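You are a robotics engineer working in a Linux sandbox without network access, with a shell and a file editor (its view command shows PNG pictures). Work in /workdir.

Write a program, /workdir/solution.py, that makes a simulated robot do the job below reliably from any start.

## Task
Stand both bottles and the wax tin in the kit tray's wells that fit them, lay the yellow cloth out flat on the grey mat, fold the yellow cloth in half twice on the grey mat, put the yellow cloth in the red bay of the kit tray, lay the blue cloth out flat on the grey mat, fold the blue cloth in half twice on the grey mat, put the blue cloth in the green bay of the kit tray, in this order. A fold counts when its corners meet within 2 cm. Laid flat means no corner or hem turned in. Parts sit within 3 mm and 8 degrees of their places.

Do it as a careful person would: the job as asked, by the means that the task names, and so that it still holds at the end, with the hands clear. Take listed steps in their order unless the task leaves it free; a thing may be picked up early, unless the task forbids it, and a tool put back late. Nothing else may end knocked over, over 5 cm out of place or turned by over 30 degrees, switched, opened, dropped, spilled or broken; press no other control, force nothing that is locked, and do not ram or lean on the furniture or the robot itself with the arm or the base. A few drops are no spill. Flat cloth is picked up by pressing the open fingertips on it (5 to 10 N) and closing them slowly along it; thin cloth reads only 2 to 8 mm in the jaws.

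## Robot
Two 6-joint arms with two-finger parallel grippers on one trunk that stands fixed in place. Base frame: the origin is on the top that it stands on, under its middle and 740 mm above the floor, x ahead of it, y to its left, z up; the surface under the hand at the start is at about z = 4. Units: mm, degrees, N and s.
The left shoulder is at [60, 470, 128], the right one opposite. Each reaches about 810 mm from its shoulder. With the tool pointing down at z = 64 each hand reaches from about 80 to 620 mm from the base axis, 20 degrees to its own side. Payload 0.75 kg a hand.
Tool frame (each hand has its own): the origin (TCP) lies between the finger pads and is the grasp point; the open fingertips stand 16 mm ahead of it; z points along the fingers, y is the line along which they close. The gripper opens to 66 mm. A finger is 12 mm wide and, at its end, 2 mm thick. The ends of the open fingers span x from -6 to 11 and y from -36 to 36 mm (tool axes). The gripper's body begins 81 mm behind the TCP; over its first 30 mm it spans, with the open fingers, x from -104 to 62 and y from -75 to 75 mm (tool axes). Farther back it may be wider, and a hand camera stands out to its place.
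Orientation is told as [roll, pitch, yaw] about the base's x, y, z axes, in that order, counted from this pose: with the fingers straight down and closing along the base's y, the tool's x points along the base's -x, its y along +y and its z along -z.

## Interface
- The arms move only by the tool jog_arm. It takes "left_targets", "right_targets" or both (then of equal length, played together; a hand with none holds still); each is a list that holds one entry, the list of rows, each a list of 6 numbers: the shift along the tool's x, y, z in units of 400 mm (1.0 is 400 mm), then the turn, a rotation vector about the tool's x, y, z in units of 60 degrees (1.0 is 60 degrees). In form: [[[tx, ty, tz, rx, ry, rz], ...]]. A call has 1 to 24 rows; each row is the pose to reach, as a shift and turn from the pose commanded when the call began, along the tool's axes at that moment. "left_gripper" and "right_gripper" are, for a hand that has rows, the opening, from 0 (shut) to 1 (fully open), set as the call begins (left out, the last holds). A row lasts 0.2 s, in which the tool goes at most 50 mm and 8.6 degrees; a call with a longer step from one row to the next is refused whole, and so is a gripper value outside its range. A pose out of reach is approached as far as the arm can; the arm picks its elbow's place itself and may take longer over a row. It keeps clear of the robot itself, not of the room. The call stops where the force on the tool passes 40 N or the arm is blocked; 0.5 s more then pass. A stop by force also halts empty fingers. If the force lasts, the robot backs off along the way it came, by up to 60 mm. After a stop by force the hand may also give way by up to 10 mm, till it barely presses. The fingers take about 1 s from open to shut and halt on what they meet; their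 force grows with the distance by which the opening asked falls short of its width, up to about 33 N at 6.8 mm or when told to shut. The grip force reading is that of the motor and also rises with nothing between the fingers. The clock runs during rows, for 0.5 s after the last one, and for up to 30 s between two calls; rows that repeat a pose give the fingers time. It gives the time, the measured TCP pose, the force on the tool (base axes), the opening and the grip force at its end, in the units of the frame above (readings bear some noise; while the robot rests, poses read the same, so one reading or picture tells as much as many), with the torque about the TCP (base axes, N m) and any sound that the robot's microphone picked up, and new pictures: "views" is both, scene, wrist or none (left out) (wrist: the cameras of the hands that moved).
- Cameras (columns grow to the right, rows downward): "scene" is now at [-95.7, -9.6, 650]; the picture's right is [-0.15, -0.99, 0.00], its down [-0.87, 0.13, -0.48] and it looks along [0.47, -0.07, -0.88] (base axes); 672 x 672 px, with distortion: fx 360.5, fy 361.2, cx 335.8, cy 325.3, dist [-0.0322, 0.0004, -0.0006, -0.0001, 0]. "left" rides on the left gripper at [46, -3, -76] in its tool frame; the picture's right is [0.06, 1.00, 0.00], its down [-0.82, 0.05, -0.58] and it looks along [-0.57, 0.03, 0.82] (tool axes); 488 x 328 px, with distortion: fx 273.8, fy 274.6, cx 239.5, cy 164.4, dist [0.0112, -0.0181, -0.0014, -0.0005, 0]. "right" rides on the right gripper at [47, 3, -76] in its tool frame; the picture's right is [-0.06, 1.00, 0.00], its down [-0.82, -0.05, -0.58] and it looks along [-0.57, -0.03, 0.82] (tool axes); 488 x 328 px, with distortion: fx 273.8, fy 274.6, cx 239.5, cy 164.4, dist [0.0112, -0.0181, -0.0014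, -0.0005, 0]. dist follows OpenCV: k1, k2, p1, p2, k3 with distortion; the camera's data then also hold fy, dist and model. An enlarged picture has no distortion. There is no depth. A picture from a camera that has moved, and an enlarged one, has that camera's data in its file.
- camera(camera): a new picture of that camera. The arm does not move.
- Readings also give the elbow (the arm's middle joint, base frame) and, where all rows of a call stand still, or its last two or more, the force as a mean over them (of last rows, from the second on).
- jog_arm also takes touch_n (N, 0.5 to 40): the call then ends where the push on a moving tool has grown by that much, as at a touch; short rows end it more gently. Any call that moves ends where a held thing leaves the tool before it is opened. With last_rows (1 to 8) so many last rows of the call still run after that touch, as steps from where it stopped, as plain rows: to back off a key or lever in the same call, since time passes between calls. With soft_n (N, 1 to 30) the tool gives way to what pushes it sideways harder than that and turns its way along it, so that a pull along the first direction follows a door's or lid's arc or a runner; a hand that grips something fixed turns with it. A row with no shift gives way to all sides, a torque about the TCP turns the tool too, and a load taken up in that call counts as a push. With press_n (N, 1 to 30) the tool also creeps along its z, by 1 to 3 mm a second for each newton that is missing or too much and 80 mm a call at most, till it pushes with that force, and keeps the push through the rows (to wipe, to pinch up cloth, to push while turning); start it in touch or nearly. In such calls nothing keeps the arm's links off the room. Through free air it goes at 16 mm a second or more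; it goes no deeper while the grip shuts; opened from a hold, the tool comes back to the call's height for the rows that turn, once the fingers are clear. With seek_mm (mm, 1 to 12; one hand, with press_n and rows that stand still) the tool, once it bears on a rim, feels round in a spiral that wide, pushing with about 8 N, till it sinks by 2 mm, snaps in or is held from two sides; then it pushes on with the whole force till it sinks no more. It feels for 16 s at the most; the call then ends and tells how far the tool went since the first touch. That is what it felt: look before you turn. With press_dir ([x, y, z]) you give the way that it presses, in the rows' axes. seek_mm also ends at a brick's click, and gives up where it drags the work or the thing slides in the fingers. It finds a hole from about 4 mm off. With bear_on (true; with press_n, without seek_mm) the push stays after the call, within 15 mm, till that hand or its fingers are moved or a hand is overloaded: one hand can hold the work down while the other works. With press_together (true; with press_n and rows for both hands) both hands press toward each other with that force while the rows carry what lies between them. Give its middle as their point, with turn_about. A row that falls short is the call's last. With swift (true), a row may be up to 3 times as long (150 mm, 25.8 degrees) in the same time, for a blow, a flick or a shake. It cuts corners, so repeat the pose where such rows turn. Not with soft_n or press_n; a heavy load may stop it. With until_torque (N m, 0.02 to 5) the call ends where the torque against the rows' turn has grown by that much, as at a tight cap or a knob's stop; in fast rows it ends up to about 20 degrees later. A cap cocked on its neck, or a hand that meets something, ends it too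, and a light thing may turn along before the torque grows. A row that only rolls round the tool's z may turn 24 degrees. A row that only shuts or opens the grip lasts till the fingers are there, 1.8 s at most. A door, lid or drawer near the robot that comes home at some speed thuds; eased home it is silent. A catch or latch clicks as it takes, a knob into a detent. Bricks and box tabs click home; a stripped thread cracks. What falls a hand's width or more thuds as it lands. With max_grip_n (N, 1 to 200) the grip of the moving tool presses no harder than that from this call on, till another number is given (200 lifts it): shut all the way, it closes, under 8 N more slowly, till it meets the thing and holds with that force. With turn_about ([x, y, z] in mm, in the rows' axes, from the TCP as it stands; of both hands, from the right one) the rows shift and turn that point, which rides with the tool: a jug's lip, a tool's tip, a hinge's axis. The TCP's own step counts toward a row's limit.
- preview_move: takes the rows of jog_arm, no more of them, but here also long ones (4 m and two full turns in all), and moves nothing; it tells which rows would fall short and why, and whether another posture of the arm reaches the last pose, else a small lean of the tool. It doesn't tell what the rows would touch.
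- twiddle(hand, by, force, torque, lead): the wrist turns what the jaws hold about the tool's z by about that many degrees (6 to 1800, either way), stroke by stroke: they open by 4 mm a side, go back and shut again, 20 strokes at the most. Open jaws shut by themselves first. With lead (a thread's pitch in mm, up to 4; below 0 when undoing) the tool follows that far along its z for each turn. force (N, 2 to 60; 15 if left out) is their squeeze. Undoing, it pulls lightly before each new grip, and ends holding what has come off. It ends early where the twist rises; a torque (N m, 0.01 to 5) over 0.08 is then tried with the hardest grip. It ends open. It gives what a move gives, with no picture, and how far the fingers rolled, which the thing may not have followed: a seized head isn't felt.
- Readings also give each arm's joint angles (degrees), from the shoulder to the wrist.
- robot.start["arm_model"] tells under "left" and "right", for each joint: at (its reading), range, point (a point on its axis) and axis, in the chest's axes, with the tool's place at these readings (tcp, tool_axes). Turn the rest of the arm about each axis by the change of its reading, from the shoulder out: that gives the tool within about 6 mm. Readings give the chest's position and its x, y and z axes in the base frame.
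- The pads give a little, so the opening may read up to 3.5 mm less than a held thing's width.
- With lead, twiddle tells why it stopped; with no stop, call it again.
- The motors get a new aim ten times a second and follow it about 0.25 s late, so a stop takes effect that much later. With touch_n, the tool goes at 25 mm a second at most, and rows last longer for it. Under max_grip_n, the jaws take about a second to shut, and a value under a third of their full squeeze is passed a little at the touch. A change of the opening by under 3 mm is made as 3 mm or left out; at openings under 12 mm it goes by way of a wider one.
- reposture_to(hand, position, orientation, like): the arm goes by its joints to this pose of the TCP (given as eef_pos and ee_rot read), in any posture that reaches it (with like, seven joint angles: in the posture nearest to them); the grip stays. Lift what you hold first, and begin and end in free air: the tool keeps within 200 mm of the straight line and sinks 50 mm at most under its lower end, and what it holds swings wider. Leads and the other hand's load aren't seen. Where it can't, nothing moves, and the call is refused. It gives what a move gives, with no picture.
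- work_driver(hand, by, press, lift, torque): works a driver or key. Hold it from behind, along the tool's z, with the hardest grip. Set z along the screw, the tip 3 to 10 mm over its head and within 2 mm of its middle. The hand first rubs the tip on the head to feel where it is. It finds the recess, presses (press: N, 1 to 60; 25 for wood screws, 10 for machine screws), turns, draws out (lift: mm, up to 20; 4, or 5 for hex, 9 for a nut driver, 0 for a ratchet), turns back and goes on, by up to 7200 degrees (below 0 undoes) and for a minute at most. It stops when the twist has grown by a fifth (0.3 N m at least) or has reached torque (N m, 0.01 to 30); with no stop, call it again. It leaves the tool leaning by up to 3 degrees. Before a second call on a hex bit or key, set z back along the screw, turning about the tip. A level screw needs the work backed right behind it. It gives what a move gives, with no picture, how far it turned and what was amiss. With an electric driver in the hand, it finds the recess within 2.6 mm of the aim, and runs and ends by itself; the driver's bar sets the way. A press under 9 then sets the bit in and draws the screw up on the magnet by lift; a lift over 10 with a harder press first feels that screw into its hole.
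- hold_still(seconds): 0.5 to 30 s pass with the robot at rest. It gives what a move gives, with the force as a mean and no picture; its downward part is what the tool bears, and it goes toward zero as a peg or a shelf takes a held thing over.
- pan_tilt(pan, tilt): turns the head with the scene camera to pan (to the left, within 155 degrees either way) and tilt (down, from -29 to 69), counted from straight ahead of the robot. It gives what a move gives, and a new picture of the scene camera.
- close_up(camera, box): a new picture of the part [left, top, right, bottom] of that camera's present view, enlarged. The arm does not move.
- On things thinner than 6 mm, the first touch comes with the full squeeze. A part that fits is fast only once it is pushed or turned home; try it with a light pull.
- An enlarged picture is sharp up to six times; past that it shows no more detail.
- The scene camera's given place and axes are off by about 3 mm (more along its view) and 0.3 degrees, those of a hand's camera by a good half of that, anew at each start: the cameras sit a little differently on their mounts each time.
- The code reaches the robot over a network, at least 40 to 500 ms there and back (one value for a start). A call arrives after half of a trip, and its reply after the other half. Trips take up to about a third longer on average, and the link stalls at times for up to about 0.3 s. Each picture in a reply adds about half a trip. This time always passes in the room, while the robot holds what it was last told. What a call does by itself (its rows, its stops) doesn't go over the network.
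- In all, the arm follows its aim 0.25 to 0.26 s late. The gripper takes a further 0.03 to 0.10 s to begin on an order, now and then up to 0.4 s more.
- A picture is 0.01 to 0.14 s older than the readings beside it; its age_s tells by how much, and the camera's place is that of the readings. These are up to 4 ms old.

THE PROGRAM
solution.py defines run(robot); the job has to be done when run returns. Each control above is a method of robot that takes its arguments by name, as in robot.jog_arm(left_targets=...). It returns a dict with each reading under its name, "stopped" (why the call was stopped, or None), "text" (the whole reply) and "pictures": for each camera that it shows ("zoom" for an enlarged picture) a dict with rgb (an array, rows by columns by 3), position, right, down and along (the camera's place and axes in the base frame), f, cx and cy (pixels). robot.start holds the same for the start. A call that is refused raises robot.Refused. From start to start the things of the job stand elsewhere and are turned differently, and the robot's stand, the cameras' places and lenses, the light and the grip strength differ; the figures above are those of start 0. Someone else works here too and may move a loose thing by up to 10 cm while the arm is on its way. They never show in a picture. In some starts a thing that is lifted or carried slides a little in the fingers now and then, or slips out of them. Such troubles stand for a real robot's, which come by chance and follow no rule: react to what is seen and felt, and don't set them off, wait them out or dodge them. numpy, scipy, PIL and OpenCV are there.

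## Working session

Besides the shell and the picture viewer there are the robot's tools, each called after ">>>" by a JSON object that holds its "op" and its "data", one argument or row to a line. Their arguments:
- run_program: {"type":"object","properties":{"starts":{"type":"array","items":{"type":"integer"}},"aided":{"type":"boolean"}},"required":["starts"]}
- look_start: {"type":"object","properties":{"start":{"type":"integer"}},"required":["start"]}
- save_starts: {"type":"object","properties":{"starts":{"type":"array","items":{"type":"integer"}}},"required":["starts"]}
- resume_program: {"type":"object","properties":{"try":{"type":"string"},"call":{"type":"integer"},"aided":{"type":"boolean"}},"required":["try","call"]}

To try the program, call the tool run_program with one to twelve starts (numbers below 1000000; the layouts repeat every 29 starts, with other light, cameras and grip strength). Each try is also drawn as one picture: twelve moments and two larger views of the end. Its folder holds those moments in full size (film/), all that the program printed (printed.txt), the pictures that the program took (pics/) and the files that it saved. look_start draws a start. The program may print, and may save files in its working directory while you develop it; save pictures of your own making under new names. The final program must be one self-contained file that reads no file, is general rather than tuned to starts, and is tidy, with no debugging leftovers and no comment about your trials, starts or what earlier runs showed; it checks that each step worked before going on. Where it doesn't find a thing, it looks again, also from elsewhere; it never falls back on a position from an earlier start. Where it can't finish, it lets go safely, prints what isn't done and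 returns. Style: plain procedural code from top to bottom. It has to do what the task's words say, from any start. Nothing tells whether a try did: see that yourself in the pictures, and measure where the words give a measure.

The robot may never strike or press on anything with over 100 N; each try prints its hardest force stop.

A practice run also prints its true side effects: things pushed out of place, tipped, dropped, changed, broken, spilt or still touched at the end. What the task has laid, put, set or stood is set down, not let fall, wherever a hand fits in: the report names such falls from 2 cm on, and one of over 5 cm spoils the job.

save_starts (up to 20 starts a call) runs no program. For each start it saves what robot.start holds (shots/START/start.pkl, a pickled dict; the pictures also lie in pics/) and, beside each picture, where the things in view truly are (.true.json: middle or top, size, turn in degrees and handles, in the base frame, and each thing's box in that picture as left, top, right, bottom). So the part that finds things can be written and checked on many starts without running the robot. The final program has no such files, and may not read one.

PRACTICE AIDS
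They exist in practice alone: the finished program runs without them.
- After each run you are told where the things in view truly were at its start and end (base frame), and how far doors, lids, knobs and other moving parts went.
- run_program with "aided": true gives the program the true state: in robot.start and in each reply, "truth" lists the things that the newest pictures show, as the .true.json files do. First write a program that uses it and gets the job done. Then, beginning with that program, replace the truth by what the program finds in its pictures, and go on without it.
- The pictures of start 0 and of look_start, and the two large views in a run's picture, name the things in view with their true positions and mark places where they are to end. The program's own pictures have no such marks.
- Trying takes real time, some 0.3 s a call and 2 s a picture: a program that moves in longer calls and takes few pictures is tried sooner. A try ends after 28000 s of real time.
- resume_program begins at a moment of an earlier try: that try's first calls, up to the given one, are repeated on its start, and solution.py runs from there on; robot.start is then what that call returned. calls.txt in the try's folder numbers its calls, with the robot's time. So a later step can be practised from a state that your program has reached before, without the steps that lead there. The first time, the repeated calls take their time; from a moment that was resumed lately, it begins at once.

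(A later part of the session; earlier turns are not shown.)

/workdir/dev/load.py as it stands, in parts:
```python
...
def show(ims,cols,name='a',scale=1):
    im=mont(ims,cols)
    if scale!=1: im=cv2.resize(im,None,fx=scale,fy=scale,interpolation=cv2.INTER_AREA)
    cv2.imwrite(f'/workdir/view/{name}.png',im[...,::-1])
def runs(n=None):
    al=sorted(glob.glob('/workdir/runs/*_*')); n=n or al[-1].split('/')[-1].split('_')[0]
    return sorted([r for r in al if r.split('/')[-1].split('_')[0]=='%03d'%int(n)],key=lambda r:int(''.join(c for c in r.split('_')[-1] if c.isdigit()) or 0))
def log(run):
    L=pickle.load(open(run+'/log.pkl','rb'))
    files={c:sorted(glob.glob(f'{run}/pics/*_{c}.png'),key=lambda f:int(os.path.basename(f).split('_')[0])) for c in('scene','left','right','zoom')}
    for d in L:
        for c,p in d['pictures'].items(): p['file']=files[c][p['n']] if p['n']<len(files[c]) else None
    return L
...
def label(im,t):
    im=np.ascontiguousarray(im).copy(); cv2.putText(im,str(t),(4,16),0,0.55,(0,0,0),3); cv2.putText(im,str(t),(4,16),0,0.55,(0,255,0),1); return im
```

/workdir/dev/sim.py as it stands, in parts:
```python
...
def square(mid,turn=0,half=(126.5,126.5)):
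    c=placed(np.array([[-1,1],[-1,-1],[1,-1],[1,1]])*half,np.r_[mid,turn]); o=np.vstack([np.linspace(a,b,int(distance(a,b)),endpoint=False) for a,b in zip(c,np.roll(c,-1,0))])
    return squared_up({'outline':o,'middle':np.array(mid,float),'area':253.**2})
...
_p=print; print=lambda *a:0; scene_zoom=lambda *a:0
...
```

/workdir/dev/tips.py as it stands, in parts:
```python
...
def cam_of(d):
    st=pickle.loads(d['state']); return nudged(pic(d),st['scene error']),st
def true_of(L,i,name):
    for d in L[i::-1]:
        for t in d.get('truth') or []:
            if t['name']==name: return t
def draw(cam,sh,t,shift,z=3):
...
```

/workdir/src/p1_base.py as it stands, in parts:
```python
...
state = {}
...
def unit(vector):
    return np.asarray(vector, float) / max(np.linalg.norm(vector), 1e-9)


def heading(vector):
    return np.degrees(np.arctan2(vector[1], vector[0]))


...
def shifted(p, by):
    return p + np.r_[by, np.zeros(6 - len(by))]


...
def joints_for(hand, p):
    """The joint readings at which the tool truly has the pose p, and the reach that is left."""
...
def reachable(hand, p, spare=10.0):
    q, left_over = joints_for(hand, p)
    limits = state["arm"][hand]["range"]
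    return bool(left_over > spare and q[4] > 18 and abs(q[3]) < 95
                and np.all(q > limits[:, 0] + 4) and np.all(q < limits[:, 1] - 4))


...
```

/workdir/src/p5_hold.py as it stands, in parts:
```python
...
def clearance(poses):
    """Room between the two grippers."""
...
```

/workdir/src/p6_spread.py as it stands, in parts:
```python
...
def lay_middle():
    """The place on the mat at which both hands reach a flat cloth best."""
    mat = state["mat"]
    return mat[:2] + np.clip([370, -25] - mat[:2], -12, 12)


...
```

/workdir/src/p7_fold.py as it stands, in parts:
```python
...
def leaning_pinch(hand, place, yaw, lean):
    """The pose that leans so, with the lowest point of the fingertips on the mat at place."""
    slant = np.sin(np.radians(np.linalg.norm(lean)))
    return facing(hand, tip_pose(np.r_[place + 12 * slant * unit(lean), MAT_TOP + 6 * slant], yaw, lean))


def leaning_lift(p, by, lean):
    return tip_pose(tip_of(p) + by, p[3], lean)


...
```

```bash
cd /workdir; cat > dev/t19.py <<'E'
import sys; sys.argv=['',sys.argv[1]]
src=open('/workdir/dev/sim.py').read().split("if __name__")[0]; exec(src)
m=lay_middle(); half=square([max(state['mat'][0]-35,325)-52,m[1]],3,(63,126))
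nl,nr,fr,fl=half['corners']; across=unit(fl+fr-nl-nr)
for op in (16,26):
  for lr in (18,24,28):
    for ll in (26,30):
      L=leaning_pinch('left',(nl+nr)/2+op*across,heading(-across),ll*across); R=leaning_pinch('right',(fl+fr)/2-8*across,heading(across),-18*across)
      out=[]
      for high in (40,65):
        R2=leaning_lift(R,np.r_[-high**2/300*across,high],-lr*across)
        out.append((reachable('right',R2,3),reachable('left',L,3),[round(clearance({'left':shifted(L,[0,0,z]),'right':R2})) for z in (0,15,30,50,70)]))
      _p(op,lr,ll,out, joints_for('right',R2)[0].round())
E
python3 dev/t19.py 8; python3 dev/t19.py 10
```

```text
16 18 26 [(True, True, [21, 15, 8, 12, 18]), (True, True, [25, 18, 11, 3, 2])] [ 51.  52.  36.  16. 104.  50.]
16 18 30 [(True, True, [27, 19, 13, 18, 24]), (True, True, [31, 24, 16, 6, 8])] [ 51.  52.  36.  16. 104.  50.]
16 24 26 [(False, True, [31, 24, 18, 20, 28]), (False, True, [34, 28, 21, 12, 9])] [ 50.  61.  19.  22. 115.  52.]
16 24 30 [(False, True, [36, 29, 22, 25, 33]), (False, True, [40, 34, 26, 16, 15])] [ 50.  61.  19.  22. 115.  52.]
16 28 26 [(False, True, [37, 31, 24, 24, 33]), (False, True, [34, 34, 27, 19, 14])] [ 49.  66.  12.  26. 120.  54.]
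16 28 30 [(False, True, [42, 35, 28, 30, 39]), (False, True, [40, 40, 32, 22, 20])] [ 49.  66.  12.  26. 120.  54.]
26 18 26 [(True, True, [12, 6, 0, 3, 9]), (True, True, [16, 9, 2, 0, 0])] [ 51.  52.  36.  16. 104.  50.]
26 18 30 [(True, True, [18, 10, 3, 8, 15]), (True, True, [23, 15, 8, 0, 0])] [ 51.  52.  36.  16. 104.  50.]
26 24 26 [(False, True, [22, 15, 9, 10, 19]), (False, True, [25, 19, 12, 3, 0])] [ 50.  61.  19.  22. 115.  52.]
26 24 30 [(False, True, [27, 20, 12, 16, 24]), (False, True, [31, 25, 17, 7, 6])] [ 50.  61.  19.  22. 115.  52.]
26 28 26 [(False, True, [28, 22, 15, 15, 24]), (False, True, [25, 25, 18, 10, 5])] [ 49.  66.  12.  26. 120.  54.]
26 28 30 [(False, True, [34, 26, 19, 21, 30]), (False, True, [31, 31, 24, 14, 11])] [ 49.  66.  12.  26. 120.  54.]
16 18 26 [(True, True, [21, 15, 8, 12, 18]), (True, True, [25, 18, 11, 3, 2])] [54. 40. 59. 13. 92. 49.]
16 18 30 [(True, True, [27, 19, 13, 18, 24]), (True, True, [31, 24, 16, 6, 8])] [54. 40. 59. 13. 92. 49.]
16 24 26 [(True, True, [31, 24, 18, 20, 28]), (True, True, [34, 28, 21, 12, 9])] [52. 44. 53. 17. 98. 48.]
16 24 30 [(True, True, [36, 29, 22, 25, 33]), (True, True, [40, 34, 26, 16, 15])] [52. 44. 53. 17. 98. 48.]
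16 28 26 [(True, True, [37, 31, 24, 24, 33]), (True, True, [34, 34, 27, 19, 14])] [ 51.  46.  50.  20. 102.  48.]
16 28 30 [(True, True, [42, 35, 28, 30, 39]), (True, True, [40, 40, 32, 22, 20])] [ 51.  46.  50.  20. 102.  48.]
26 18 26 [(True, True, [12, 6, 0, 3, 9]), (True, True, [16, 9, 2, 0, 0])] [54. 40. 59. 13. 92. 49.]
26 18 30 [(True, True, [18, 10, 3, 8, 15]), (True, True, [23, 15, 8, 0, 0])] [54. 40. 59. 13. 92. 49.]
26 24 26 [(True, True, [22, 15, 9, 10, 19]), (True, True, [25, 19, 12, 3, 0])] [52. 44. 53. 17. 98. 48.]
26 24 30 [(True, True, [27, 20, 12, 16, 24]), (True, True, [31, 25, 17, 7, 6])] [52. 44. 53. 17. 98. 48.]
26 28 26 [(True, True, [28, 22, 15, 15, 24]), (True, True, [25, 25, 18, 10, 5])] [ 51.  46.  50.  20. 102.  48.]
26 28 30 [(True, True, [34, 26, 19, 21, 30]), (True, True, [31, 31, 24, 14, 11])] [ 51.  46.  50.  20. 102.  48.]
```

```bash
cd /workdir; cat dev/g.sh dev/a.py; ls runs | tail -5; diff dev/src_023/p7_fold.py src/p7_fold.py | grep '^<' | head -70; cat dev/e16.py | tail -25
```

```text
#!/bin/bash
# g.sh run pattern
for r in $(ls -d /workdir/runs/$1_* | sort -V); do echo "== ${r##*_}"; grep -E "$2" $r/log.txt | sed 's/^ *//; s/\. / /g; s/\.\]/]/g; s/  */ /g; s/\[ /[/g' | cut -c1-${3:-170}; done
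import sys; sys.path.insert(0,'/workdir/dev')
from tips import *
# a.py run fname cols size [starts]: the first see_cloth zoom after each stretch of calls under fname
n,name,cols,S=sys.argv[1],sys.argv[2].split(','),int(sys.argv[3]),int(sys.argv[4]); starts=sys.argv[5:]
ims=[]
for r in runs(n):
    s=r.split('start')[-1]
    if starts and s not in starts: continue
    L=log(r); on=False
    for i,d in enumerate(L):
        if any(x in d['stack'] for x in name) and 'see_cloth' not in d['stack'] and d['what']=='jog_arm': on=[x for x in name if x in d['stack']][-1]
        if on and 'zoom' in d['pictures'] and ('see_cloth' in d['stack'] or 'see_stowed' in d['stack']):
            cam,st=cam_of(d); state.update(st); shift=st.get('shift',np.zeros(3))
            im=draw(cam,None,true_of(L,i,st.get('colour','yellow')+' cloth'),shift,5.5)
            ims.append(label(cv2.resize(im,(S,S),interpolation=cv2.INTER_AREA),f'{s} #{i} {on[:9]}')); on=False
show(ims,cols)
023_start5
023_start6
023_start7
023_start8
023_start9
< def swing(start, end, share):
<     """The point on a fold's arc."""
<     along, up = (1 - np.cos(np.pi * share)) / 2, np.sin(np.pi * share)
<     return np.r_[start + along * (end - start), MAT_TOP + 0.42 * distance(start, end) * up]
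< 
< 
< def fold_over(starts, ends, pinches, yaws, inwards, tilt, z, stroke):
<     """Swing the held edges from starts to ends, tip the fingers back so that the edges lie forward, and let go."""
<     def poses_at(share, points):
<         turns = {hand: share * (yaws[hand] - p[3]) for hand, p in pinches.items()}
<         return holding_poses(points, {hand: p[3] + turns[hand] for hand, p in pinches.items()},
<                              {hand: turn_z(turns[hand])[:2, :2] @ p[4:] + tilt * np.clip(2 * share - 0.5, 0, 1) * inwards[hand]
<                               for hand, p in pinches.items()})
< 
<     arc = [poses_at(share, {hand: swing(starts[hand], ends[hand], share) for hand in pinches})
<            for share in (0.12, 0.25, 0.37, 0.5, 0.63, 0.75)]
<     downs = poses_at(1, {hand: np.r_[ends[hand], z] for hand in pinches})
<     carry(*arc, raised(downs, 18), pace=15, views="wrist")
<     held_state()
<     set_down(downs, inwards, stroke)
< 
< 
< def fold_end(shape):
<     """Lay the far end of the folded cloth on its near end, with both hands."""
<     near_left, near_right, far_right, far_left = shape["corners"]
<     back, across = unit(far_left + far_right - near_left - near_right), unit(near_left + far_left - near_right - far_right)
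<     depth, pinches, starts, ends = OPTION["depth"], {}, {}, {}
<     for hand, far, near in (("left", far_left, near_left), ("right", far_right, near_right)):
<         starts[hand], ends[hand] = far - 13 * SIDE[hand] * across - depth * back, near - 13 * SIDE[hand] * across + depth * back
<         pinches[hand] = pinch_pose(hand, starts[hand] + (depth + 8) / 2 * back, heading(SIDE[hand] * across), 24)
<     if any(p is None for p in pinches.values()):
<         raise Setback("the corners are out of reach")
<     deeper = pinch({hand: shifted(p, np.r_[0, 0, 0, 0, -2 * back]) for hand, p in pinches.items()},
<                    dict.fromkeys(HANDS, depth + 8), dict.fromkeys(HANDS, -back))
<     fold_over({hand: starts[hand] - deeper[hand] * back for hand in HANDS}, {hand: ends[hand] + deeper[hand] * back for hand in HANDS},
<               pinches, {hand: p[3] for hand, p in pinches.items()}, dict.fromkeys(HANDS, back), 20, MAT_TOP + 14, depth)
< 
< 
<     deeper = pinch({hand: shifted(p, np.r_[0, 0, 0, 0, 3 * inward])}, {hand: depth + 8}, {hand: inward})[hand]
< def drape(places, yaws, back, end, hang):
<         return holding_poses({hand: np.r_[centre + OPTION["taut"] * (place - middle), MAT_TOP + z] for hand, place in places.items()},
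<                              yaws, dict.fromkeys(places, tilt * back))
<     carry(held(middle, 30), held(middle, 80), held(middle, hang + 22), pace=15)
<     carry(held(end + (hang + drag + 15) * back, hang + 22), pace=15, rest=3)
<         (hang + drag, hang + 6, 0), (hang + 0.4 * drag - 8, hang - 12, 0), (0.62 * hang + 0.15 * drag, 0.62 * hang, 8), (32, 34, 18))],
<     return downs
< def fold_lengthwise(shape):
<     """Fold the flat cloth about its middle line along x, with the fold to the right."""
<     along, back = unit(far_left + far_right - near_left - near_right), unit(near_left + far_left - near_right - far_right)
<     places = {"left": edge_at(shape, (near_left + near_right) / 2, along) + OPTION["inset"] * along,
<               "right": edge_at(shape, (far_left + far_right) / 2, -along) - OPTION["inset"] * along}
<     poses = {"left": pinch_pose("left", places["left"], heading(-along)), "right": pinch_pose("right", places["right"], heading(along))}
<     pinch(poses, dict.fromkeys(HANDS, OPTION["width"]), dict.fromkeys(HANDS, back), sweep=0)
<     end = np.array([np.mean(list(places.values()), 0)[0], -56])
<     downs = drape(places, {hand: p[3] for hand, p in poses.items()}, back, end, 125 - OPTION["width"] / 2)
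<     set_down(downs, dict.fromkeys(HANDS, back), OPTION["width"] / 2)
< def fold_crosswise(shape):
<     """Fold the folded cloth about its middle line along y, with the fold toward the robot."""
<     back, across = unit(far_left + far_right - near_left - near_right), unit(near_left + far_left - near_right - far_right)
<     poses, places = {}, {}
<     poses["right"], places["right"] = scoop("right", edge_at(shape, (near_right + far_right) / 2, across), across, 15)
<     carry({"right": holding_pose("right", np.r_[places["right"], MAT_TOP + 6], poses["right"][3], least=35 * across)}, pace=10)
<     poses["left"], places["left"] = scoop("left", edge_at(shape, (near_left + far_left) / 2, -across), -across, 19)
<     end = np.array([max(state["mat"][0] - 110, 250), np.mean(list(places.values()), 0)[1]])
<     downs = drape(places, {hand: p[3] for hand, p in poses.items()}, back, end, 122)
<     set_down(downs, {"left": -across, "right": across}, 14)
    shape=spread(colour,11)
    if not nearly_flat(shape,size): raise GiveUp('not flat')
    c=own(colour); state['order']=[int(np.argmin([distance(p,q) for p in c])) for q in shape['corners']]; note('flat',colour)
    print('   FOLD1'); fold_lengthwise(shape)
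    shape=see_cloth(colour,3); note('one',colour)
    if shape['area']>.62*size**2: raise GiveUp('not folded')
    print('   FOLD2')
    if OPTION['second']=='M': fold_crosswise(shape)
    else:
        fold_end(shape); shape=see_cloth(colour,5); note('raw',colour)
        press_flat({'left':corner_tips(shape)[0]},5)
    shape=see_cloth(colour,5); note('two',colour)
    if shape['area']>.36*size**2: raise GiveUp('not folded')
    print('   STOW'); locate_tray(); stow(shape,felt); see_stowed(colour,felt); note('bay',colour)
def run(robot):
    setup(robot); k=which(robot)
    for n,(colour,felt) in enumerate((('yellow',RED),('blue',GREEN))):
        OPTION.update(second='MO'[(k+n)%2],depth=(19,26)[k//2%2],width=(24,34)[(k//4+n)%2],drag=(35,60)[k//8%2 if k<16 else k%2],taut=(1.0,0.96)[k//12%2],inset=(12,20)[k//3%2],bite=26,press=(11,7)[k//6%2])
        print('   CASE',k,colour,' '.join(f'{a}={b}' for a,b in OPTION.items()))
        try: do_cloth(colour,felt,k)
        except (GiveUp,Setback,robot.Refused) as e:
            print('   GIVEUP',e); let_go()
            try:
                if not n: dump(colour,felt)
            except (GiveUp,Setback,robot.Refused) as e: let_go()
```

```bash
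cd /workdir; for d in $(ls -d runs/023*); do echo $d; done | head -3; dev/g.sh 23 'CASE|FOLD|OWN|STOW|GIVEUP' 150 | head -120
```

```text
runs/023_start0
runs/023_start1
runs/023_start10ls: cannot access '/workdir/runs/23_*': No such file or directory
```

```bash
cd /workdir; dev/g.sh 023 'CASE|FOLD|OWN|STOW|GIVEUP|PINCH' 140 | awk '/CASE|==/{on=0; print; next} /OWN flat/{on=1} on{print}' | grep -v '^FOLD\|^STOW$' | sed 's/, /,/g' | head -190
```

```text
== start0
CASE 0 yellow second=M depth=19 width=24 drag=35 taut=1.0 inset=12 bite=26 press=11
OWN flat [[239,120,9],[259,-112,13],[488,-132,5],[481,106,5]]
PINCH 0 [('l',0.0,0),('r',0.0,-1)]
PINCH 4 [('l',0.0,0),('r',1.1,2)]
PINCH 10 [('l',0.0,1)]
GIVEUP the cloth was not caught
PINCH 0 [('r',4.0,-1)]
CASE 0 blue second=O depth=19 width=34 drag=35 taut=1.0 inset=12 bite=26 press=11
OWN flat [[215,108,5],[227,-139,11],[467,-137,14],[460,109,13]]
PINCH 0 [('l',1.8,0),('r',2.2,0)]
OWN one [[213,51,8],[213,48,5],[459,56,5],[459,51,18]]
PINCH 0 [('l',0.7,10),('r',2.5,6)]
== start1
CASE 1 yellow second=O depth=19 width=24 drag=35 taut=1.0 inset=12 bite=26 press=11
OWN flat [[242,112,10],[248,-133,12],[490,-148,17],[493,104,5]]
PINCH 0 [('l',5.4,0),('r',1.0,-2)]
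GIVEUP stopped in row 4 (left hand): the held thing left the tool; the commanded pose is now the measured one
PINCH 0 [('r',3.1,-2)]
CASE 1 blue second=M depth=19 width=34 drag=35 taut=1.0 inset=12 bite=26 press=11
OWN flat [[265,123,13],[245,-127,5],[490,-132,16],[493,115,7]]
PINCH 0 [('l',1.7,0),('r',1.4,-1)]
OWN one [[264,62,16],[269,67,8],[504,14,5],[509,49,10]]
PINCH 0 [('r',1.7,9)]
PINCH 0 [('l',0.0,10)]
PINCH 4 [('l',0.0,11)]
PINCH 10 [('l',1.0,14)]
GIVEUP stopped in row 4 (left hand): the held thing left the tool; the commanded pose is now the measured one
== start2
CASE 2 yellow second=M depth=26 width=24 drag=35 taut=1.0 inset=12 bite=26 press=11
OWN flat [[261,99,5],[262,-148,5],[513,-136,17],[505,103,14]]
PINCH 0 [('l',0.0,-1),('r',0.0,-1)]
PINCH 4 [('l',0.0,1),('r',1.6,2)]
PINCH 10 [('l',1.8,1)]
GIVEUP stopped in row 4 (left hand): the held thing left the tool; the commanded pose is now the measured one
PINCH 0 [('r',7.4,-3)]
CASE 2 blue second=O depth=26 width=34 drag=35 taut=1.0 inset=12 bite=26 press=11
OWN flat [[270,116,11],[266,-129,12],[504,-146,16],[510,101,6]]
PINCH 0 [('l',1.6,0),('r',1.8,0)]
OWN one [[268,56,13],[278,47,13],[520,41,5],[512,40,10]]
PINCH 0 [('l',1.6,13),('r',7.8,10)]
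OWN raw [[268,57,12],[274,54,9],[328,5,29],[275,43,11]]
OWN two [[268,59,9],[273,55,7],[324,7,27],[265,52,9]]
PINCH 0 [('r',2.8,16)]
STOWED [10,63,68,76,81,85] [13 11 26 12] 0.27 [[65.0,4.0],[3.0,56.0],[-85.0,-86.0],[7.0,-113.0]] 47.0
OWN bay [[499,-236,13],[506,-243,11],[496,-303,26],[427,-274,12]]
== start3
CASE 3 yellow second=O depth=26 width=24 drag=35 taut=1.0 inset=20 bite=26 press=11
OWN flat [[259,58,15],[241,-168,14],[490,-168,5],[492,78,15]]
PINCH 0 [('l',0.0,1),('r',4.0,0)]
PINCH 4 [('l',0.0,-4)]
PINCH 10 [('l',6.3,0)]
OWN one [[264,32,16],[230,46,5],[473,53,21],[495,41,21]]
PINCH 0 [('l',0.0,3),('r',1.7,8)]
PINCH 4 [('l',0.0,7)]
PINCH 10 [('l',0.0,9)]
GIVEUP the cloth was not caught
PINCH 0 [('r',2.3,-1)]
CASE 3 blue second=M depth=26 width=34 drag=35 taut=1.0 inset=20 bite=26 press=11
OWN flat [[259,65,5],[267,-180,14],[517,-176,5],[507,71,5]]
PINCH 0 [('l',0.0,0),('r',3.1,-2)]
PINCH 4 [('l',0.0,0)]
PINCH 10 [('l',1.9,0)]
OWN one [[255,4,5],[279,25,8],[520,52,15],[492,55,6]]
PINCH 0 [('r',1.9,10)]
PINCH 0 [('l',2.1,9)]
GIVEUP no room for both hands
== start4
CASE 4 yellow second=M depth=19 width=34 drag=35 taut=1.0 inset=20 bite=26 press=11
OWN flat [[286,79,12],[264,-149,6],[509,-144,5],[518,102,8]]
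PINCH 0 [('l',1.7,1),('r',1.9,-3)]
OWN one [[287,34,17],[260,50,6],[492,31,8],[519,49,10]]
PINCH 0 [('r',0.0,9)]
PINCH 4 [('r',0.0,10)]
PINCH 10 [('r',1.7,13)]
PINCH 0 [('l',1.7,10)]
OWN two [[321,23,5],[410,-58,5],[411,-34,9],[401,53,7]]
PINCH 0 [('r',1.7,14)]
STOWED [55,73,95,134,162,225] [6 6 8 27] 0.46 [[71.0,-50.0],[-25.0,154.0],[-113.0,70.0],[4.0,-89.0]] 45.0
OWN bay [[310,-251,6],[385,-362,6],[338,-208,27],[289,-158,8]]
CASE 4 blue second=O depth=19 width=24 drag=35 taut=1.0 inset=20 bite=26 press=11
OWN flat [[267,112,5],[251,-139,15],[485,-150,22],[498,76,15]]
PINCH 0 [('l',4.0,0),('r',0.0,-2)]
PINCH 4 [('r',0.0,5)]
PINCH 10 [('r',0.0,-3)]
GIVEUP the cloth was not caught
== start5
CASE 5 yellow second=O depth=19 width=34 drag=35 taut=1.0 inset=20 bite=26 press=11
OWN flat [[183,105,15],[182,-139,11],[429,-147,5],[428,101,11]]
PINCH 0 [('l',1.5,0),('r',1.6,0)]
OWN one [[184,55,18],[184,55,5],[431,50,14],[428,44,10]]
PINCH 0 [('l',1.6,11),('r',1.6,5)]
== start6
CASE 6 yellow second=M depth=26 width=34 drag=35 taut=1.0 inset=12 bite=26 press=7
OWN flat [[239,97,5],[245,-153,14],[491,-152,17],[492,92,5]]
PINCH 0 [('l',1.9,-1),('r',2.7,-3)]
OWN one [[234,51,5],[247,38,5],[490,50,5],[489,50,6]]
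PINCH 0 [('r',0.0,8)]
PINCH 4 [('r',0.0,11)]
PINCH 10 [('r',0.0,14)]
GIVEUP the cloth was not caught
PINCH 0 [('r',2.9,-4)]
CASE 6 blue second=O depth=26 width=24 drag=35 taut=1.0 inset=12 bite=26 press=7
OWN flat [[285,130,5],[257,-120,5],[506,-153,5],[519,90,18]]
PINCH 0 [('l',8.8,0),('r',5.5,-2)]
GIVEUP stopped in row 7 (right hand): the held thing left the tool; the commanded pose is now the measured one
== start7
CASE 7 yellow second=O depth=26 width=34 drag=35 taut=1.0 inset=12 bite=26 press=7
OWN flat [[245,91,10],[219,-160,9],[468,-175,16],[494,65,5]]
PINCH 0 [('l',6.5,0),('r',4.3,-2)]
GIVEUP the cloth slipped out
PINCH 0 [('r',4.7,-2)]
CASE 7 blue second=M depth=26 width=24 drag=35 taut=1.0 inset=12 bite=26 press=7
OWN flat [[227,71,15],[215,-171,14],[465,-172,9],[476,70,5]]
PINCH 0 [('l',2.2,0),('r',1.6,0)]
GIVEUP stopped in row 4 (left hand): the held thing left the tool; the commanded pose is now the measured one
== start8
CASE 8 yellow second=M depth=19 width=24 drag=60 taut=1.0 inset=12 bite=26 press=7
OWN flat [[252,99,16],[244,-142,7],[498,-155,5],[496,90,9]]
PINCH 0 [('l',0.0,0),('r',0.0,-2)]
PINCH 4 [('l',0.0,-1),('r',0.0,6)]
PINCH 10 [('l',1.8,0),('r',1.8,-3)]
OWN one [[250,66,10],[241,34,9],[494,47,7],[496,37,5]]
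PINCH 0 [('r',1.8,10)]
PINCH 0 [('l',1.8,13)]
OWN two [[372,29,5],[371,-110,5],[429,-14,10],[400,38,5]]
GIVEUP not folded
PINCH 0 [('r',8.0,-2)]
CASE 8 blue second=O depth=19 width=34 drag=60 taut=1.0 inset=12 bite=26 press=7
OWN flat [[250,101,5],[235,-137,18],[473,-130,10],[488,109,5]]
PINCH 0 [('l',1.8,-1),('r',1.8,-3)]
OWN one [[250,39,7],[227,49,5],[470,38,10],[486,42,5]]
PINCH 0 [('l',1.8,12),('r',1.4,8)]
== start9
CASE 9 yellow second=O depth=19 width=24 drag=60 taut=1.0 inset=20 bite=26 press=7
OWN flat [[259,91,5],[249,-151,17],[497,-164,5],[512,87,5]]
PINCH 0 [('l',0.0,1),('r',0.0,-2)]
PINCH 4 [('l',0.0,-4),('r',1.7,3)]
PINCH 10 [('l',1.7,0)]
OWN one [[259,51,9],[256,48,5],[503,49,5],[513,50,5]]
PINCH 0 [('l',1.7,10),('r',3.4,9)]
OWN raw [[264,50,5],[258,47,5],[346,-33,18],[274,44,18]]
OWN two [[264,51,5],[258,48,5],[346,-33,17],[258,59,18]]
PINCH 0 [('r',2.2,16)]
STOWED [3,44,47,114,116,153] [19 13 6 6] 0.26 [[59.0,-76.0],[60.0,52.0],[-82.0,51.0],[-52.0,-68.0]] 39.0
OWN bay [[282,-251,6],[279,-252,6],[367,-327,13],[237,-247,19]]
CASE 9 blue second=M depth=19 width=34 drag=60 taut=1.0 inset=20 bite=26 press=7
OWN flat [[271,101,5],[281,-152,6],[528,-144,16],[518,105,5]]
PINCH 0 [('l',1.7,0),('r',1.7,0)]
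OWN one [[272,50,6],[272,46,5],[522,49,5],[518,53,5]]
PINCH 0 [('r',0.0,8)]
PINCH 4 [('r',0.0,11)]
PINCH 10 [('r',0.0,3)]
GIVEUP the cloth was not caught
== start10
CASE 10 yellow second=M depth=26 width=24 drag=60 taut=1.0 inset=20 bite=26 press=7
OWN flat [[264,114,10],[250,-138,7],[497,-132,15],[507,95,16]]
PINCH 0 [('l',0.0,0),('r',6.9,-2)]
PINCH 4 [('l',0.2,-3)]
PINCH 10 [('l',0.0,0)]
GIVEUP the cloth was not caught
PINCH 0 [('r',6.2,-1)]
CASE 10 blue second=O depth=26 width=34 drag=60 taut=1.0 inset=20 bite=26 press=7
OWN flat [[250,97,5],[254,-147,5],[493,-158,5],[480,80,16]]
PINCH 0 [('l',1.6,0),('r',2.1,0)]
OWN one [[245,51,13],[252,47,12],[504,52,5],[479,38,18]]
PINCH 0 [('l',1.6,9),('r',2.1,9)]
OWN raw [[265,65,5],[260,49,14],[321,19,11],[241,25,7]]
OWN two [[265,65,5],[260,49,14],[321,19,11],[241,25,7]]
PINCH 0 [('r',2.3,13)]
STOWED [5,75,90,92,94,96] [23 14 21 25] 0.3 [[60.0,9.0],[-28.0,49.0],[-67.0,-127.0],[28.0,-117.0]] 48.0
OWN bay [[468,-244,23],[467,-248,25],[500,-332,21],[425,-329,14]]
== start11
CASE 11 yellow second=O depth=26 width=24 drag=60 taut=1.0 inset=20 bite=26 press=7
OWN flat [[240,103,5],[253,-148,9],[496,-132,16],[491,103,16]]
PINCH 0 [('l',0.0,0),('r',0.0,-1)]
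PINCH 4 [('l',0.0,0),('r',0.0,6)]
PINCH 10 [('l',1.8,-1),('r',1.8,-2)]
OWN one [[231,30,5],[260,63,5],[484,27,5],[481,65,12]]
PINCH 0 [('l',1.4,7),('r',1.8,15)]
OWN raw [[233,35,5],[261,62,5],[324,-51,20],[214,57,1]]
OWN two [[230,38,5],[261,62,5],[312,-49,18],[205,69,1]]
PINCH 0 [('r',2.5,16)]
STOWED [36,45,61,123,131,159] [6 6 6 22] 0.29 [[68.0,-78.0],[64.0,50.0],[-79.0,49.0],[-74.0,-54.0]] 40.0
OWN bay [[263,-270,6],[295,-239,6],[349,-357,22],[235,-247,6]]
CASE 11 blue second=M depth=26 width=34 drag=60 taut=1.0 inset=20 bite=26 press=7
OWN flat [[247,96,12],[244,-150,5],[493,-133,19],[489,115,5]]
PINCH 0 [('l',5.8,-1),('r',1.8,3)]
OWN one [[247,40,13],[229,43,7],[485,55,5],[490,51,5]]
PINCH 0 [('r',1.8,9)]
```

```bash
cd /workdir; cat dev/e15.py | head -70; cat dev/wr.py; dev/g.sh 022 'CASE|FOLD2|OWN|PINCH|HOLD' 150 | awk '/CASE|==/{on=0; print; next} /OWN one/{on=1} on{print}' | sed 's/, /,/g' | head -70
```

```text
def see_stowed(colour,felt):
    park(*HANDS); locate_tray(); b=placed(BAYS[felt],state['tray'])
    scene_zoom(square_of(np.r_[b,0],BAY_SIZE,5)); t=truth(colour+' cloth')
    print('   STOWED',gaps_of(colour),own(colour)[:,2],t['lies_open'],(np.array(t['corners'])[:,:2]+state['shift'][:2]-b).round().tolist(),t['top_z'])
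def dump(colour,felt):
    shape=see_cloth(colour); p=flat_pinch('right',shape['middle'],[0,1]) if distance(shape['middle'],(60,-470))<620 else None
    if p is None: return
    pinch({'right':p},{'right':60},{'right':np.zeros(2)},12); b=placed(BAYS[felt],state['tray'])
    carry({'right':holding_pose('right',np.r_[p[:2],270],p[3])},{'right':holding_pose('right',np.r_[b,270],p[3])},{'right':holding_pose('right',np.r_[b,60],p[3])}); let_go()
def press_ear(colour,hand,c,inward,seconds):
    p=flat_pinch(hand,c[:2]+2*inward,inward); travel({hand:shifted(p,np.r_[26*inward,70])},{hand:0})
    descend({hand:shifted(p,np.r_[22*inward,0])},(30,14)); resync(hand); move({hand:shifted(p,np.r_[0*inward,10])},pace=8)
    touch_down({hand:p},(),4); state['robot'].hold_still(seconds=seconds); rise([hand],60)
def do_cloth(colour,felt,k):
    size=CLOTH_SIZE[colour]; state['colour']=colour; locate_tray()
    shape,way=spread(colour,9)
    if not nearly_flat(shape,size): raise GiveUp('not flat')
    print('   FOLD1',way); fold_across(shape,way)
    shape=see_cloth(colour,3); c=own(colour); i=c[:,2].argmax()
    if c[i,2]>15 and OPTION['ear']:
        print('   EAR',c[i]); press_ear(colour,'left' if c[i,1]>shape['middle'][1] else 'right',c[i],unit(np.sign(shape['middle']-c[i,:2])),OPTION['ear']); shape=see_cloth(colour,3); print('   EAR after',own(colour)[i])
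    print('   FOLD2'); fold_middle(shape)
    shape=see_cloth(colour,5)
    if shape['area']>.36*size**2: raise GiveUp('not folded')
    print('   STOW'); locate_tray(); stow(shape,felt); see_stowed(colour,felt)
def run(robot):
    setup(robot); k=which(robot)
    for n,(colour,felt) in enumerate((('yellow',RED),('blue',GREEN))):
        width,force=((30,7),(30,13),(44,9))[(k+n)%3]
        OPTION.update(depth=(21,27)[(k+n)%2],hands=(1,1,2)[(k//3+2*n)%3],width=width,force=force,bite=(24,34)[k//2%2],iron=('hover','pin')[(k//6+n)%2],ear=(15,0,1,0)[(k//2+n)%4])
        print('   CASE',k,colour,' '.join(f'{a}={b}' for a,b in OPTION.items()))
        try: do_cloth(colour,felt,k)
        except (GiveUp,Setback,robot.Refused) as e:
            print('   GIVEUP',e); let_go()
            try:
                if not n: dump(colour,felt)
            except (GiveUp,Setback,robot.Refused) as e: let_go()
import sys; sys.path.insert(0,'/workdir/dev')
from tips import *
# wr.py run fname cols starts: wrist pictures taken under fname
n,name,cols=sys.argv[1],sys.argv[2],int(sys.argv[3]); starts=sys.argv[4:]; ims=[]
for r in runs(n):
    s=r.split('start')[-1]
    if starts and s not in starts: continue
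    for i,d in enumerate(log(r)):
        if name in d['stack']:
            for h in HANDS:
                if h in d['pictures']:
                    im=pic(d,h)['rgb'][90:300,140:350]; ims.append(label(cv2.resize(im,(240,240),interpolation=cv2.INTER_CUBIC),f"{s} #{i} {h[0]} {d[h+'_finger_gap']}"))
show(ims,cols)
== start0
CASE 0 yellow depth=21 hands=1 width=30 force=7 bite=24 iron=hover ear=15
CASE 0 blue depth=27 hands=2 width=30 force=13 bite=24 iron=pin ear=0
== start1
CASE 1 yellow depth=27 hands=1 width=30 force=13 bite=24 iron=hover ear=15
CASE 1 blue depth=21 hands=2 width=44 force=9 bite=24 iron=pin ear=0
== start2
CASE 2 yellow depth=21 hands=1 width=44 force=9 bite=34 iron=hover ear=0
CASE 2 blue depth=27 hands=2 width=30 force=7 bite=34 iron=pin ear=1
== start3
CASE 3 yellow depth=27 hands=1 width=30 force=7 bite=34 iron=hover ear=0
CASE 3 blue depth=21 hands=1 width=30 force=13 bite=34 iron=pin ear=1
== start4
CASE 4 yellow depth=21 hands=1 width=30 force=13 bite=24 iron=hover ear=1
CASE 4 blue depth=27 hands=1 width=44 force=9 bite=24 iron=pin ear=0
== start5
CASE 5 yellow depth=27 hands=1 width=44 force=9 bite=24 iron=hover ear=1
CASE 5 blue depth=21 hands=1 width=30 force=7 bite=24 iron=pin ear=0
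== start6
CASE 6 yellow depth=21 hands=2 width=30 force=7 bite=34 iron=pin ear=0
CASE 6 blue depth=27 hands=1 width=30 force=13 bite=34 iron=hover ear=15
== start7
CASE 7 yellow depth=27 hands=2 width=30 force=13 bite=34 iron=pin ear=0
CASE 7 blue depth=21 hands=1 width=44 force=9 bite=34 iron=hover ear=15
== start8
CASE 8 yellow depth=21 hands=2 width=44 force=9 bite=24 iron=pin ear=15
CASE 8 blue depth=27 hands=1 width=30 force=7 bite=24 iron=hover ear=0
== start9
CASE 9 yellow depth=27 hands=1 width=30 force=7 bite=24 iron=pin ear=15
CASE 9 blue depth=21 hands=2 width=30 force=13 bite=24 iron=hover ear=0
== start10
CASE 10 yellow depth=21 hands=1 width=30 force=13 bite=34 iron=pin ear=0
CASE 10 blue depth=27 hands=2 width=44 force=9 bite=34 iron=hover ear=1
== start11
CASE 11 yellow depth=27 hands=1 width=44 force=9 bite=34 iron=pin ear=0
CASE 11 blue depth=21 hands=2 width=30 force=7 bite=34 iron=hover ear=1
```

```bash
cd /workdir; sed -n '/def fold_middle/,/^def stow/p' dev/src_022/p7_fold.py; dev/g.sh 022 'CASE|FOLD2|SEEN|PINCH|HOLD|GIVEUP|STOW' 170 | awk '/CASE/{on=0; c=$2" "$3" "$5" "$6" "$7; next} /FOLD2/{on=1; print "--",c; next} /STOW|GIVEUP/{if(on)print; on=0} on{print}' | sed 's/, /,/g' | grep -v '^STOW$' | cut -c1-150; python3 dev/wr.py 022 fold_middle 6
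```

```text
def fold_middle(shape):
    """Lift the folded cloth by its middle line, so that its halves hang together, and draw it down to the right."""
    near_left, near_right, far_right, far_left = shape["corners"]
    near, far = (near_left + near_right) / 2, (far_left + far_right) / 2
    middle, across = (near + far) / 2, unit(far - near)
    if OPTION["hands"] == 1:
        poses = {"right": flat_pinch("right", middle, toward(heading(across) + 90))}
        places = {"right": middle}
    else:
        places = {"left": near + 14 * across, "right": far - 16 * across}
        for left, right in ((21, -21), (24, -17), (27, -13)):
            poses = {hand: facing(hand, tip_pose(np.r_[places[hand], MAT_TOP + 6 * abs(np.sin(np.radians(lean)))], heading(across) + turn, lean * across))
                     for hand, lean, turn in (("left", left, 180), ("right", right, 0))}
            if all(reachable(hand, p, 14) and reachable(hand, shifted(p, [0, 0, 70]), 4) for hand, p in poses.items()):
                break
        else:
            OPTION["hands"] = 1
            return fold_middle(shape)
    pinch(poses, dict.fromkeys(poses, OPTION["width"]), dict.fromkeys(poses, np.zeros(2)), OPTION["force"])
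    end = np.array([np.clip(middle[0], state["mat"][0] - 60, state["mat"][0] + 20), state["mat"][1] - 105 if OPTION["hands"] == 1 else -95])

    def held(centre, z, tilt=0.0):
        return holding_poses({hand: np.r_[centre + 0.96 * (place - middle), MAT_TOP + z] for hand, place in places.items()},
                             {hand: p[3] for hand, p in poses.items()}, dict.fromkeys(poses, (0, tilt)))

    carry(held(middle, 70), held(middle, 140), pace=15)
    carry(held(end + [0, 180], 140), pace=15, rest=3)
    scene_zoom(np.array([[*end + [-60, 260], 0], [*end + [60, 100], 0], [*end + [0, 180], 200]]))
    held_state()
    downs = held(end, 9, 25)
    carry(*[held(end + [0, back], z, tilt) for back, z, tilt in ((165, 128, 0), (130, 108, 0), (85, 72, 8), (35, 36, 18))], raised(downs, 14), pace=15)
    set_down(downs, dict.fromkeys(poses, np.array([0, 1.0])), 18 if OPTION["hands"] == 1 else -5)


def stow(shape, felt):
-- 0 yellow hands=1 width=30 force=7
PINCH 0 [('r',2.2,6.7)]
HOLD [('r',1.8,[61.0,-18.0,-89.0])] [11 6 10 32]
SEEN yellow area 0.22 [79 110 181 165] [7 8 35 15] rag 31 | 0.23 top 46.0 D[23,60,70,72,90,141] z[29 5 5 13]
-- 0 blue hands=2 width=30 force=13
PINCH 0 [('r',2.2,3.4)]
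HOLD [('r',1.4,[42.0,-12.0,-79.0])] [11 14 9 33]
SEEN blue area 0.27 [205 105 130 130] [18 15 5 7] rag 24 | 0.29 top 39.0 D[31,63,76,121,131,144] z[5 12 9 29]
-- 1 yellow hands=1 width=30 force=13
PINCH 0 [('r',7.5,20.1)]
HOLD [('r',1.7,[-30.0,-32.0,-108.0])] [5 5 13 20]
SEEN yellow area 0.27 [201 133 103 133] [5 44 8 11] rag 30 | 0.26 top 51.0 D[71,91,97,106,117,193] z[7 5 5 18]
-- 1 blue hands=2 width=44 force=9
PINCH 0 [('r',6.5,7.7)]
HOLD [('r',1.7,[48.0,-50.0,-87.0])] [9 13 35 19]
SEEN blue area 0.29 [129 112 159 177] [22 18 28 6] rag 25 | 0.28 top 37.0 D[34,98,104,107,139,184] z[5 8 6 16]
-- 2 yellow hands=1 width=44 force=9
PINCH 0 [('r',4.6,4.5)]
HOLD [('r',1.6,[-42.0,-25.0,-104.0])] [16 5 5 24]
SEEN yellow area 0.34 [202 72 137 214] [24 1 4 3] rag 13 | 0.33 top 40.0 D[35,66,77,106,131,183] z[5 12 5 12]
-- 2 blue hands=2 width=30 force=7
PINCH 0 [('r',2.1,6.1)]
HOLD [('r',2.1,[57.0,-14.0,-106.0])] [33 30 5 5]
SEEN blue area 0.27 [118 178 170 153] [10 13 91 9] rag 56 | 0.28 top 50.0 D[18,45,48,108,110,154] z[6 10 5 9]
-- 3 yellow hands=1 width=30 force=7
PINCH 0 [('r',2.9,3.8)]
HOLD [('r',1.7,[64.0,-1.0,-106.0])] [10 5 29 38]
SEEN yellow area 0.30 [181 117 162 134] [29 32 8 11] rag 27 | 0.31 top 36.0 D[17,85,85,99,103,129] z[6 5 26 9]
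-- 4 yellow hands=1 width=30 force=13
PINCH 0 [('r',3.4,2.9)]
HOLD [('r',1.7,[55.0,7.0,-109.0])] [19 8 5 15]
SEEN yellow area 0.28 [126 166 183 143] [5 16 84 7] rag 53 | 0.29 top 42.0 D[14,60,71,100,103,148] z[8 8 5 18]
-- 4 blue hands=1 width=44 force=9
PINCH 0 [('r',3.1,6.7)]
HOLD [('r',2.9,[-16.0,-8.0,-86.0])] [22 13 9 45]
SEEN blue area 0.27 [132 141 132 129] [15 7 7 1] rag 2 | 0.25 top 37.0 D[7,25,31,46,48,57] z[21 9 5 8]
-- 5 yellow hands=1 width=44 force=9
PINCH 0 [('r',1.8,19.2)]
HOLD [('r',1.7,[-61.0,-5.0,-111.0])] [11 22 21 5]
SEEN yellow area 0.34 [236 127 159 137] [46 44 10 1] rag 29 | 0.33 top 47.0 D[8,114,115,123,130,132] z[5 9 12 5]
-- 6 yellow hands=2 width=30 force=7
PINCH 0 [('r',2.9,3.3)]
HOLD [('r',1.6,[48.0,-26.0,-81.0])] [5 5 18 50]
SEEN yellow area 0.26 [125 80 164 153] [1 5 1 1] rag 9 | 0.26 top 75.0 D[23,62,79,103,117,144] z[5 43 22 5]
-- 6 blue hands=1 width=30 force=13
PINCH 0 [('r',1.9,6.8)]
HOLD [('r',1.8,[-28.0,-23.0,-111.0])] [15 5 7 16]
SEEN blue area 0.30 [134 158 117 178] [38 25 3 2] rag 26 | 0.29 top 36.0 D[10,66,70,95,99,108] z[12 5 15 19]
-- 7 yellow hands=2 width=30 force=13
PINCH 0 [('r',4.0,2.5)]
HOLD [('r',1.6,[53.0,-9.0,-101.0])] [5 5 29 30]
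SEEN yellow area 0.31 [125 143 175 221] [2 1 11 93] rag 52 | 0.31 top 32.0 D[28,68,89,97,104,136] z[5 5 5 17]
-- 8 yellow hands=2 width=44 force=9
PINCH 0 [('r',3.5,4.1)]
HOLD [('r',1.8,[65.0,9.0,-82.0])] [55 15 5 46]
SEEN yellow area 0.27 [127 127 225 117] [21 29 16 12] rag 21 | 0.29 top 38.0 D[29,83,87,126,139,213] z[8 6 14 7]
-- 8 blue hands=1 width=30 force=7
PINCH 0 [('r',1.8,10.9)]
HOLD [('r',1.8,[-45.0,9.0,-104.0])] [9 13 7 5]
SEEN blue area 0.30 [237 129 103 153] [13 51 12 3] rag 31 | 0.29 top 35.0 D[14,109,116,123,132,156] z[18 24 5 5]
-- 9 yellow hands=1 width=30 force=7
PINCH 0 [('r',2.0,10.2)]
HOLD [('r',2.0,[18.0,27.0,-109.0])] [5 12 12 17]
SEEN yellow area 0.23 [94 84 215 160] [5 9 2 19] rag 9 | 0.24 top 34.0 D[18,81,81,98,98,178] z[5 8 6 12]
-- 9 blue hands=2 width=30 force=13
PINCH 0 [('l',2.8,5.9),('r',2.5,33.1)]
HOLD [('l',2.2,[8.0,14.0,-107.0]),('r',1.7,[-45.0,34.0,-123.0])] [5 5 16 8]
SEEN blue area 0.34 [194 133 149 181] [81 15 7 7] rag 53 | 0.32 top 38.0 D[13,68,103,114,116,127] z[5 5 15 11]
-- 10 yellow hands=1 width=30 force=13
PINCH 0 [('r',3.0,4.2)]
HOLD [('r',1.6,[-58.0,-58.0,-80.0])] [5 12 23 49]
SEEN yellow area 0.30 [192 109 151 137] [27 25 10 6] rag 19 | 0.29 top 38.0 D[66,85,106,122,124,134] z[5 12 5 18]
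-- 10 blue hands=2 width=44 force=9
PINCH 0 [('l',2.1,27.0),('r',2.8,14.1)]
HOLD [('l',2.1,[-5.0,3.0,-87.0]),('r',1.8,[-46.0,-14.0,-128.0])] [25 5 5 39]
SEEN blue area 0.34 [111 191 154 176] [3 12 49 28] rag 32 | 0.33 top 45.0 D[29,83,100,115,120,144] z[5 6 10 6]
-- 11 yellow hands=1 width=44 force=9
PINCH 0 [('r',2.2,33.4)]
HOLD [('r',1.4,[29.0,-29.0,-91.0])] [5 5 20 25]
SEEN yellow area 0.26 [161 157 163 119] [14 10 68 22] rag 47 | 0.27 top 43.0 D[49,53,70,71,89,110] z[5 5 33 26]
-- 11 blue hands=2 width=30 force=7
PINCH 0 [('l',2.9,4.5),('r',2.2,5.6)]
HOLD [('l',1.8,[20.0,45.0,-75.0]),('r',2.2,[-65.0,53.0,-80.0])] [15 10 15 52]
SEEN blue area 0.33 [174 139 136 188] [56 6 7 4] rag 38 | 0.3 top 34.0 D[23,40,91,91,112,114] z[7 4 8 6]Traceback (most recent call last):
  File "/workdir/dev/wr.py", line 13, in <module>
    show(ims,cols)
    ~~~~^^^^^^^^^^
  File "/workdir/dev/load.py", line 7, in show
    im=mont(ims,cols)
  File "/workdir/dev/mont.py", line 4, in mont
    h=max(i.shape[0] for i in ims); w=max(i.shape[1] for i in ims)
ValueError: max() iterable argument is empty
```

```bash
cd /workdir; python3 dev/a.py 023 fold_lengthwise,fold_end 4 360 9 2 10 5
```

```text
(no output)
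```

View /workdir/view/a.png

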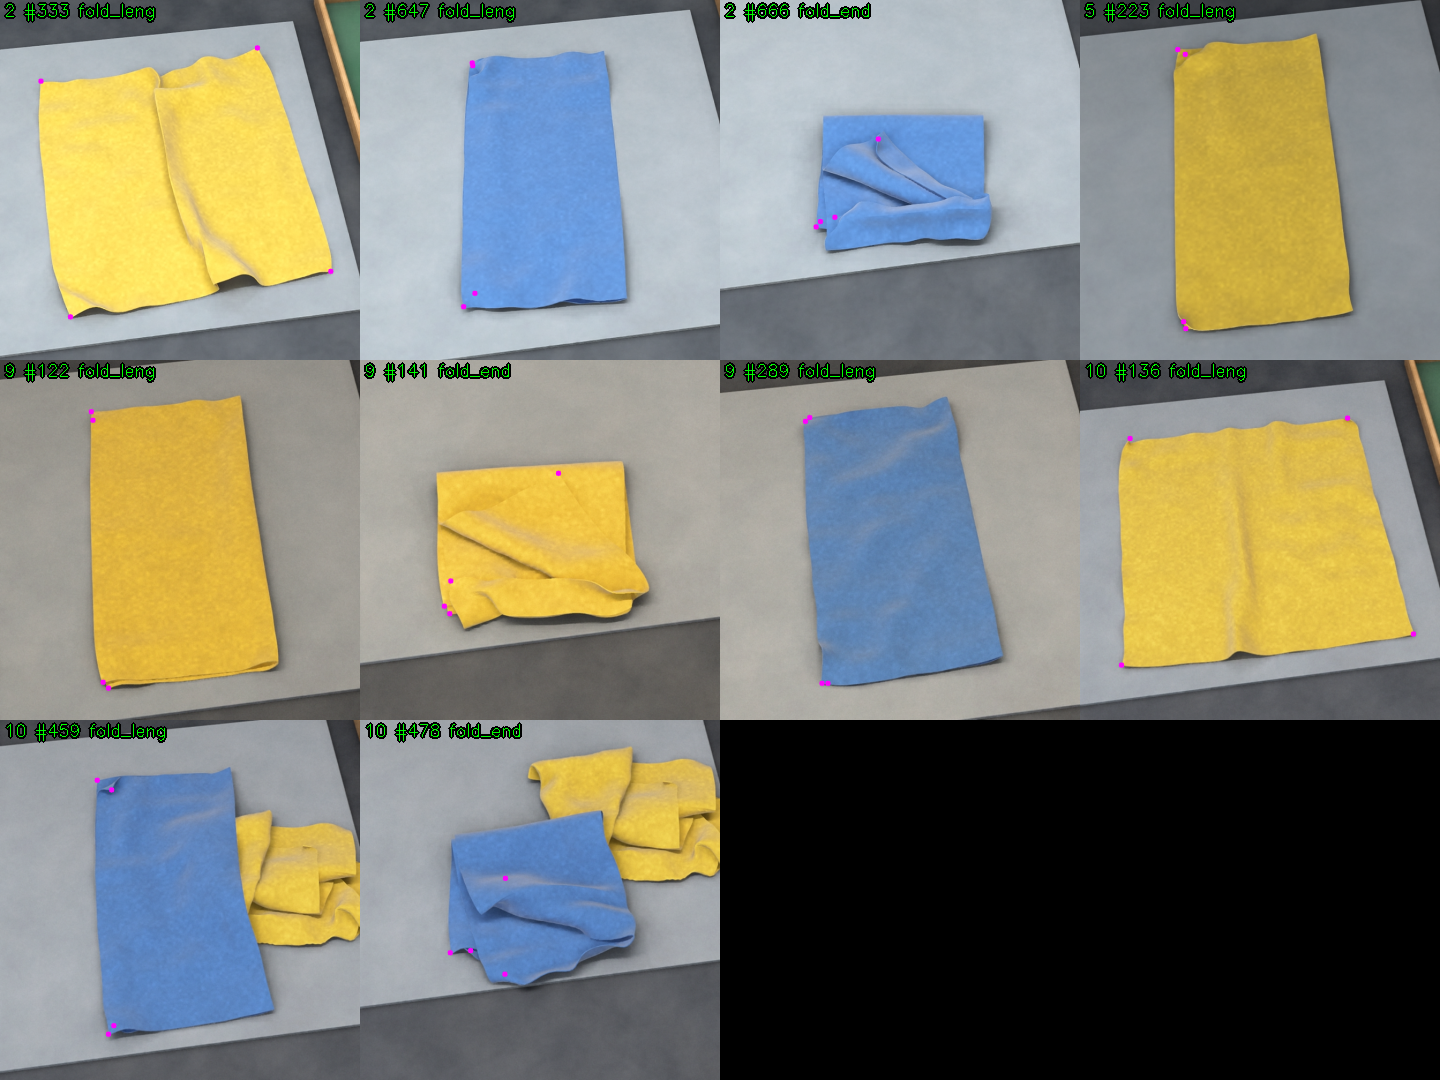

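```bash
cd /workdir; cat > dev/zz.py <<'E'
import sys; sys.path.insert(0,'/workdir/dev')
from tips import *
# zz.py run fname cols size starts: zooms taken under fname (not see_cloth), each with the following see_cloth
n,name,cols,S=sys.argv[1],sys.argv[2].split(','),int(sys.argv[3]),int(sys.argv[4]); starts=sys.argv[5:]
ims=[]
for r in runs(n):
    s=r.split('start')[-1]
    if starts and s not in starts: continue
    L=log(r); on=False
    for i,d in enumerate(L):
        inside=any(x in d['stack'] for x in name)
        if 'zoom' in d['pictures'] and (inside or on):
            cam,st=cam_of(d); state.update(st); shift=st.get('shift',np.zeros(3))
            try: im=draw(cam,None,true_of(L,i,st.get('colour','yellow')+' cloth'),shift,5.5)
            except Exception: im=cam['rgb']
            ims.append(label(cv2.resize(im,(S,S),interpolation=cv2.INTER_AREA),f'{s} #{i}')); on=inside
show(ims,cols)
E
python3 dev/zz.py 022 fold_middle 4 360 9 10 11
```

```text
(no output)
```

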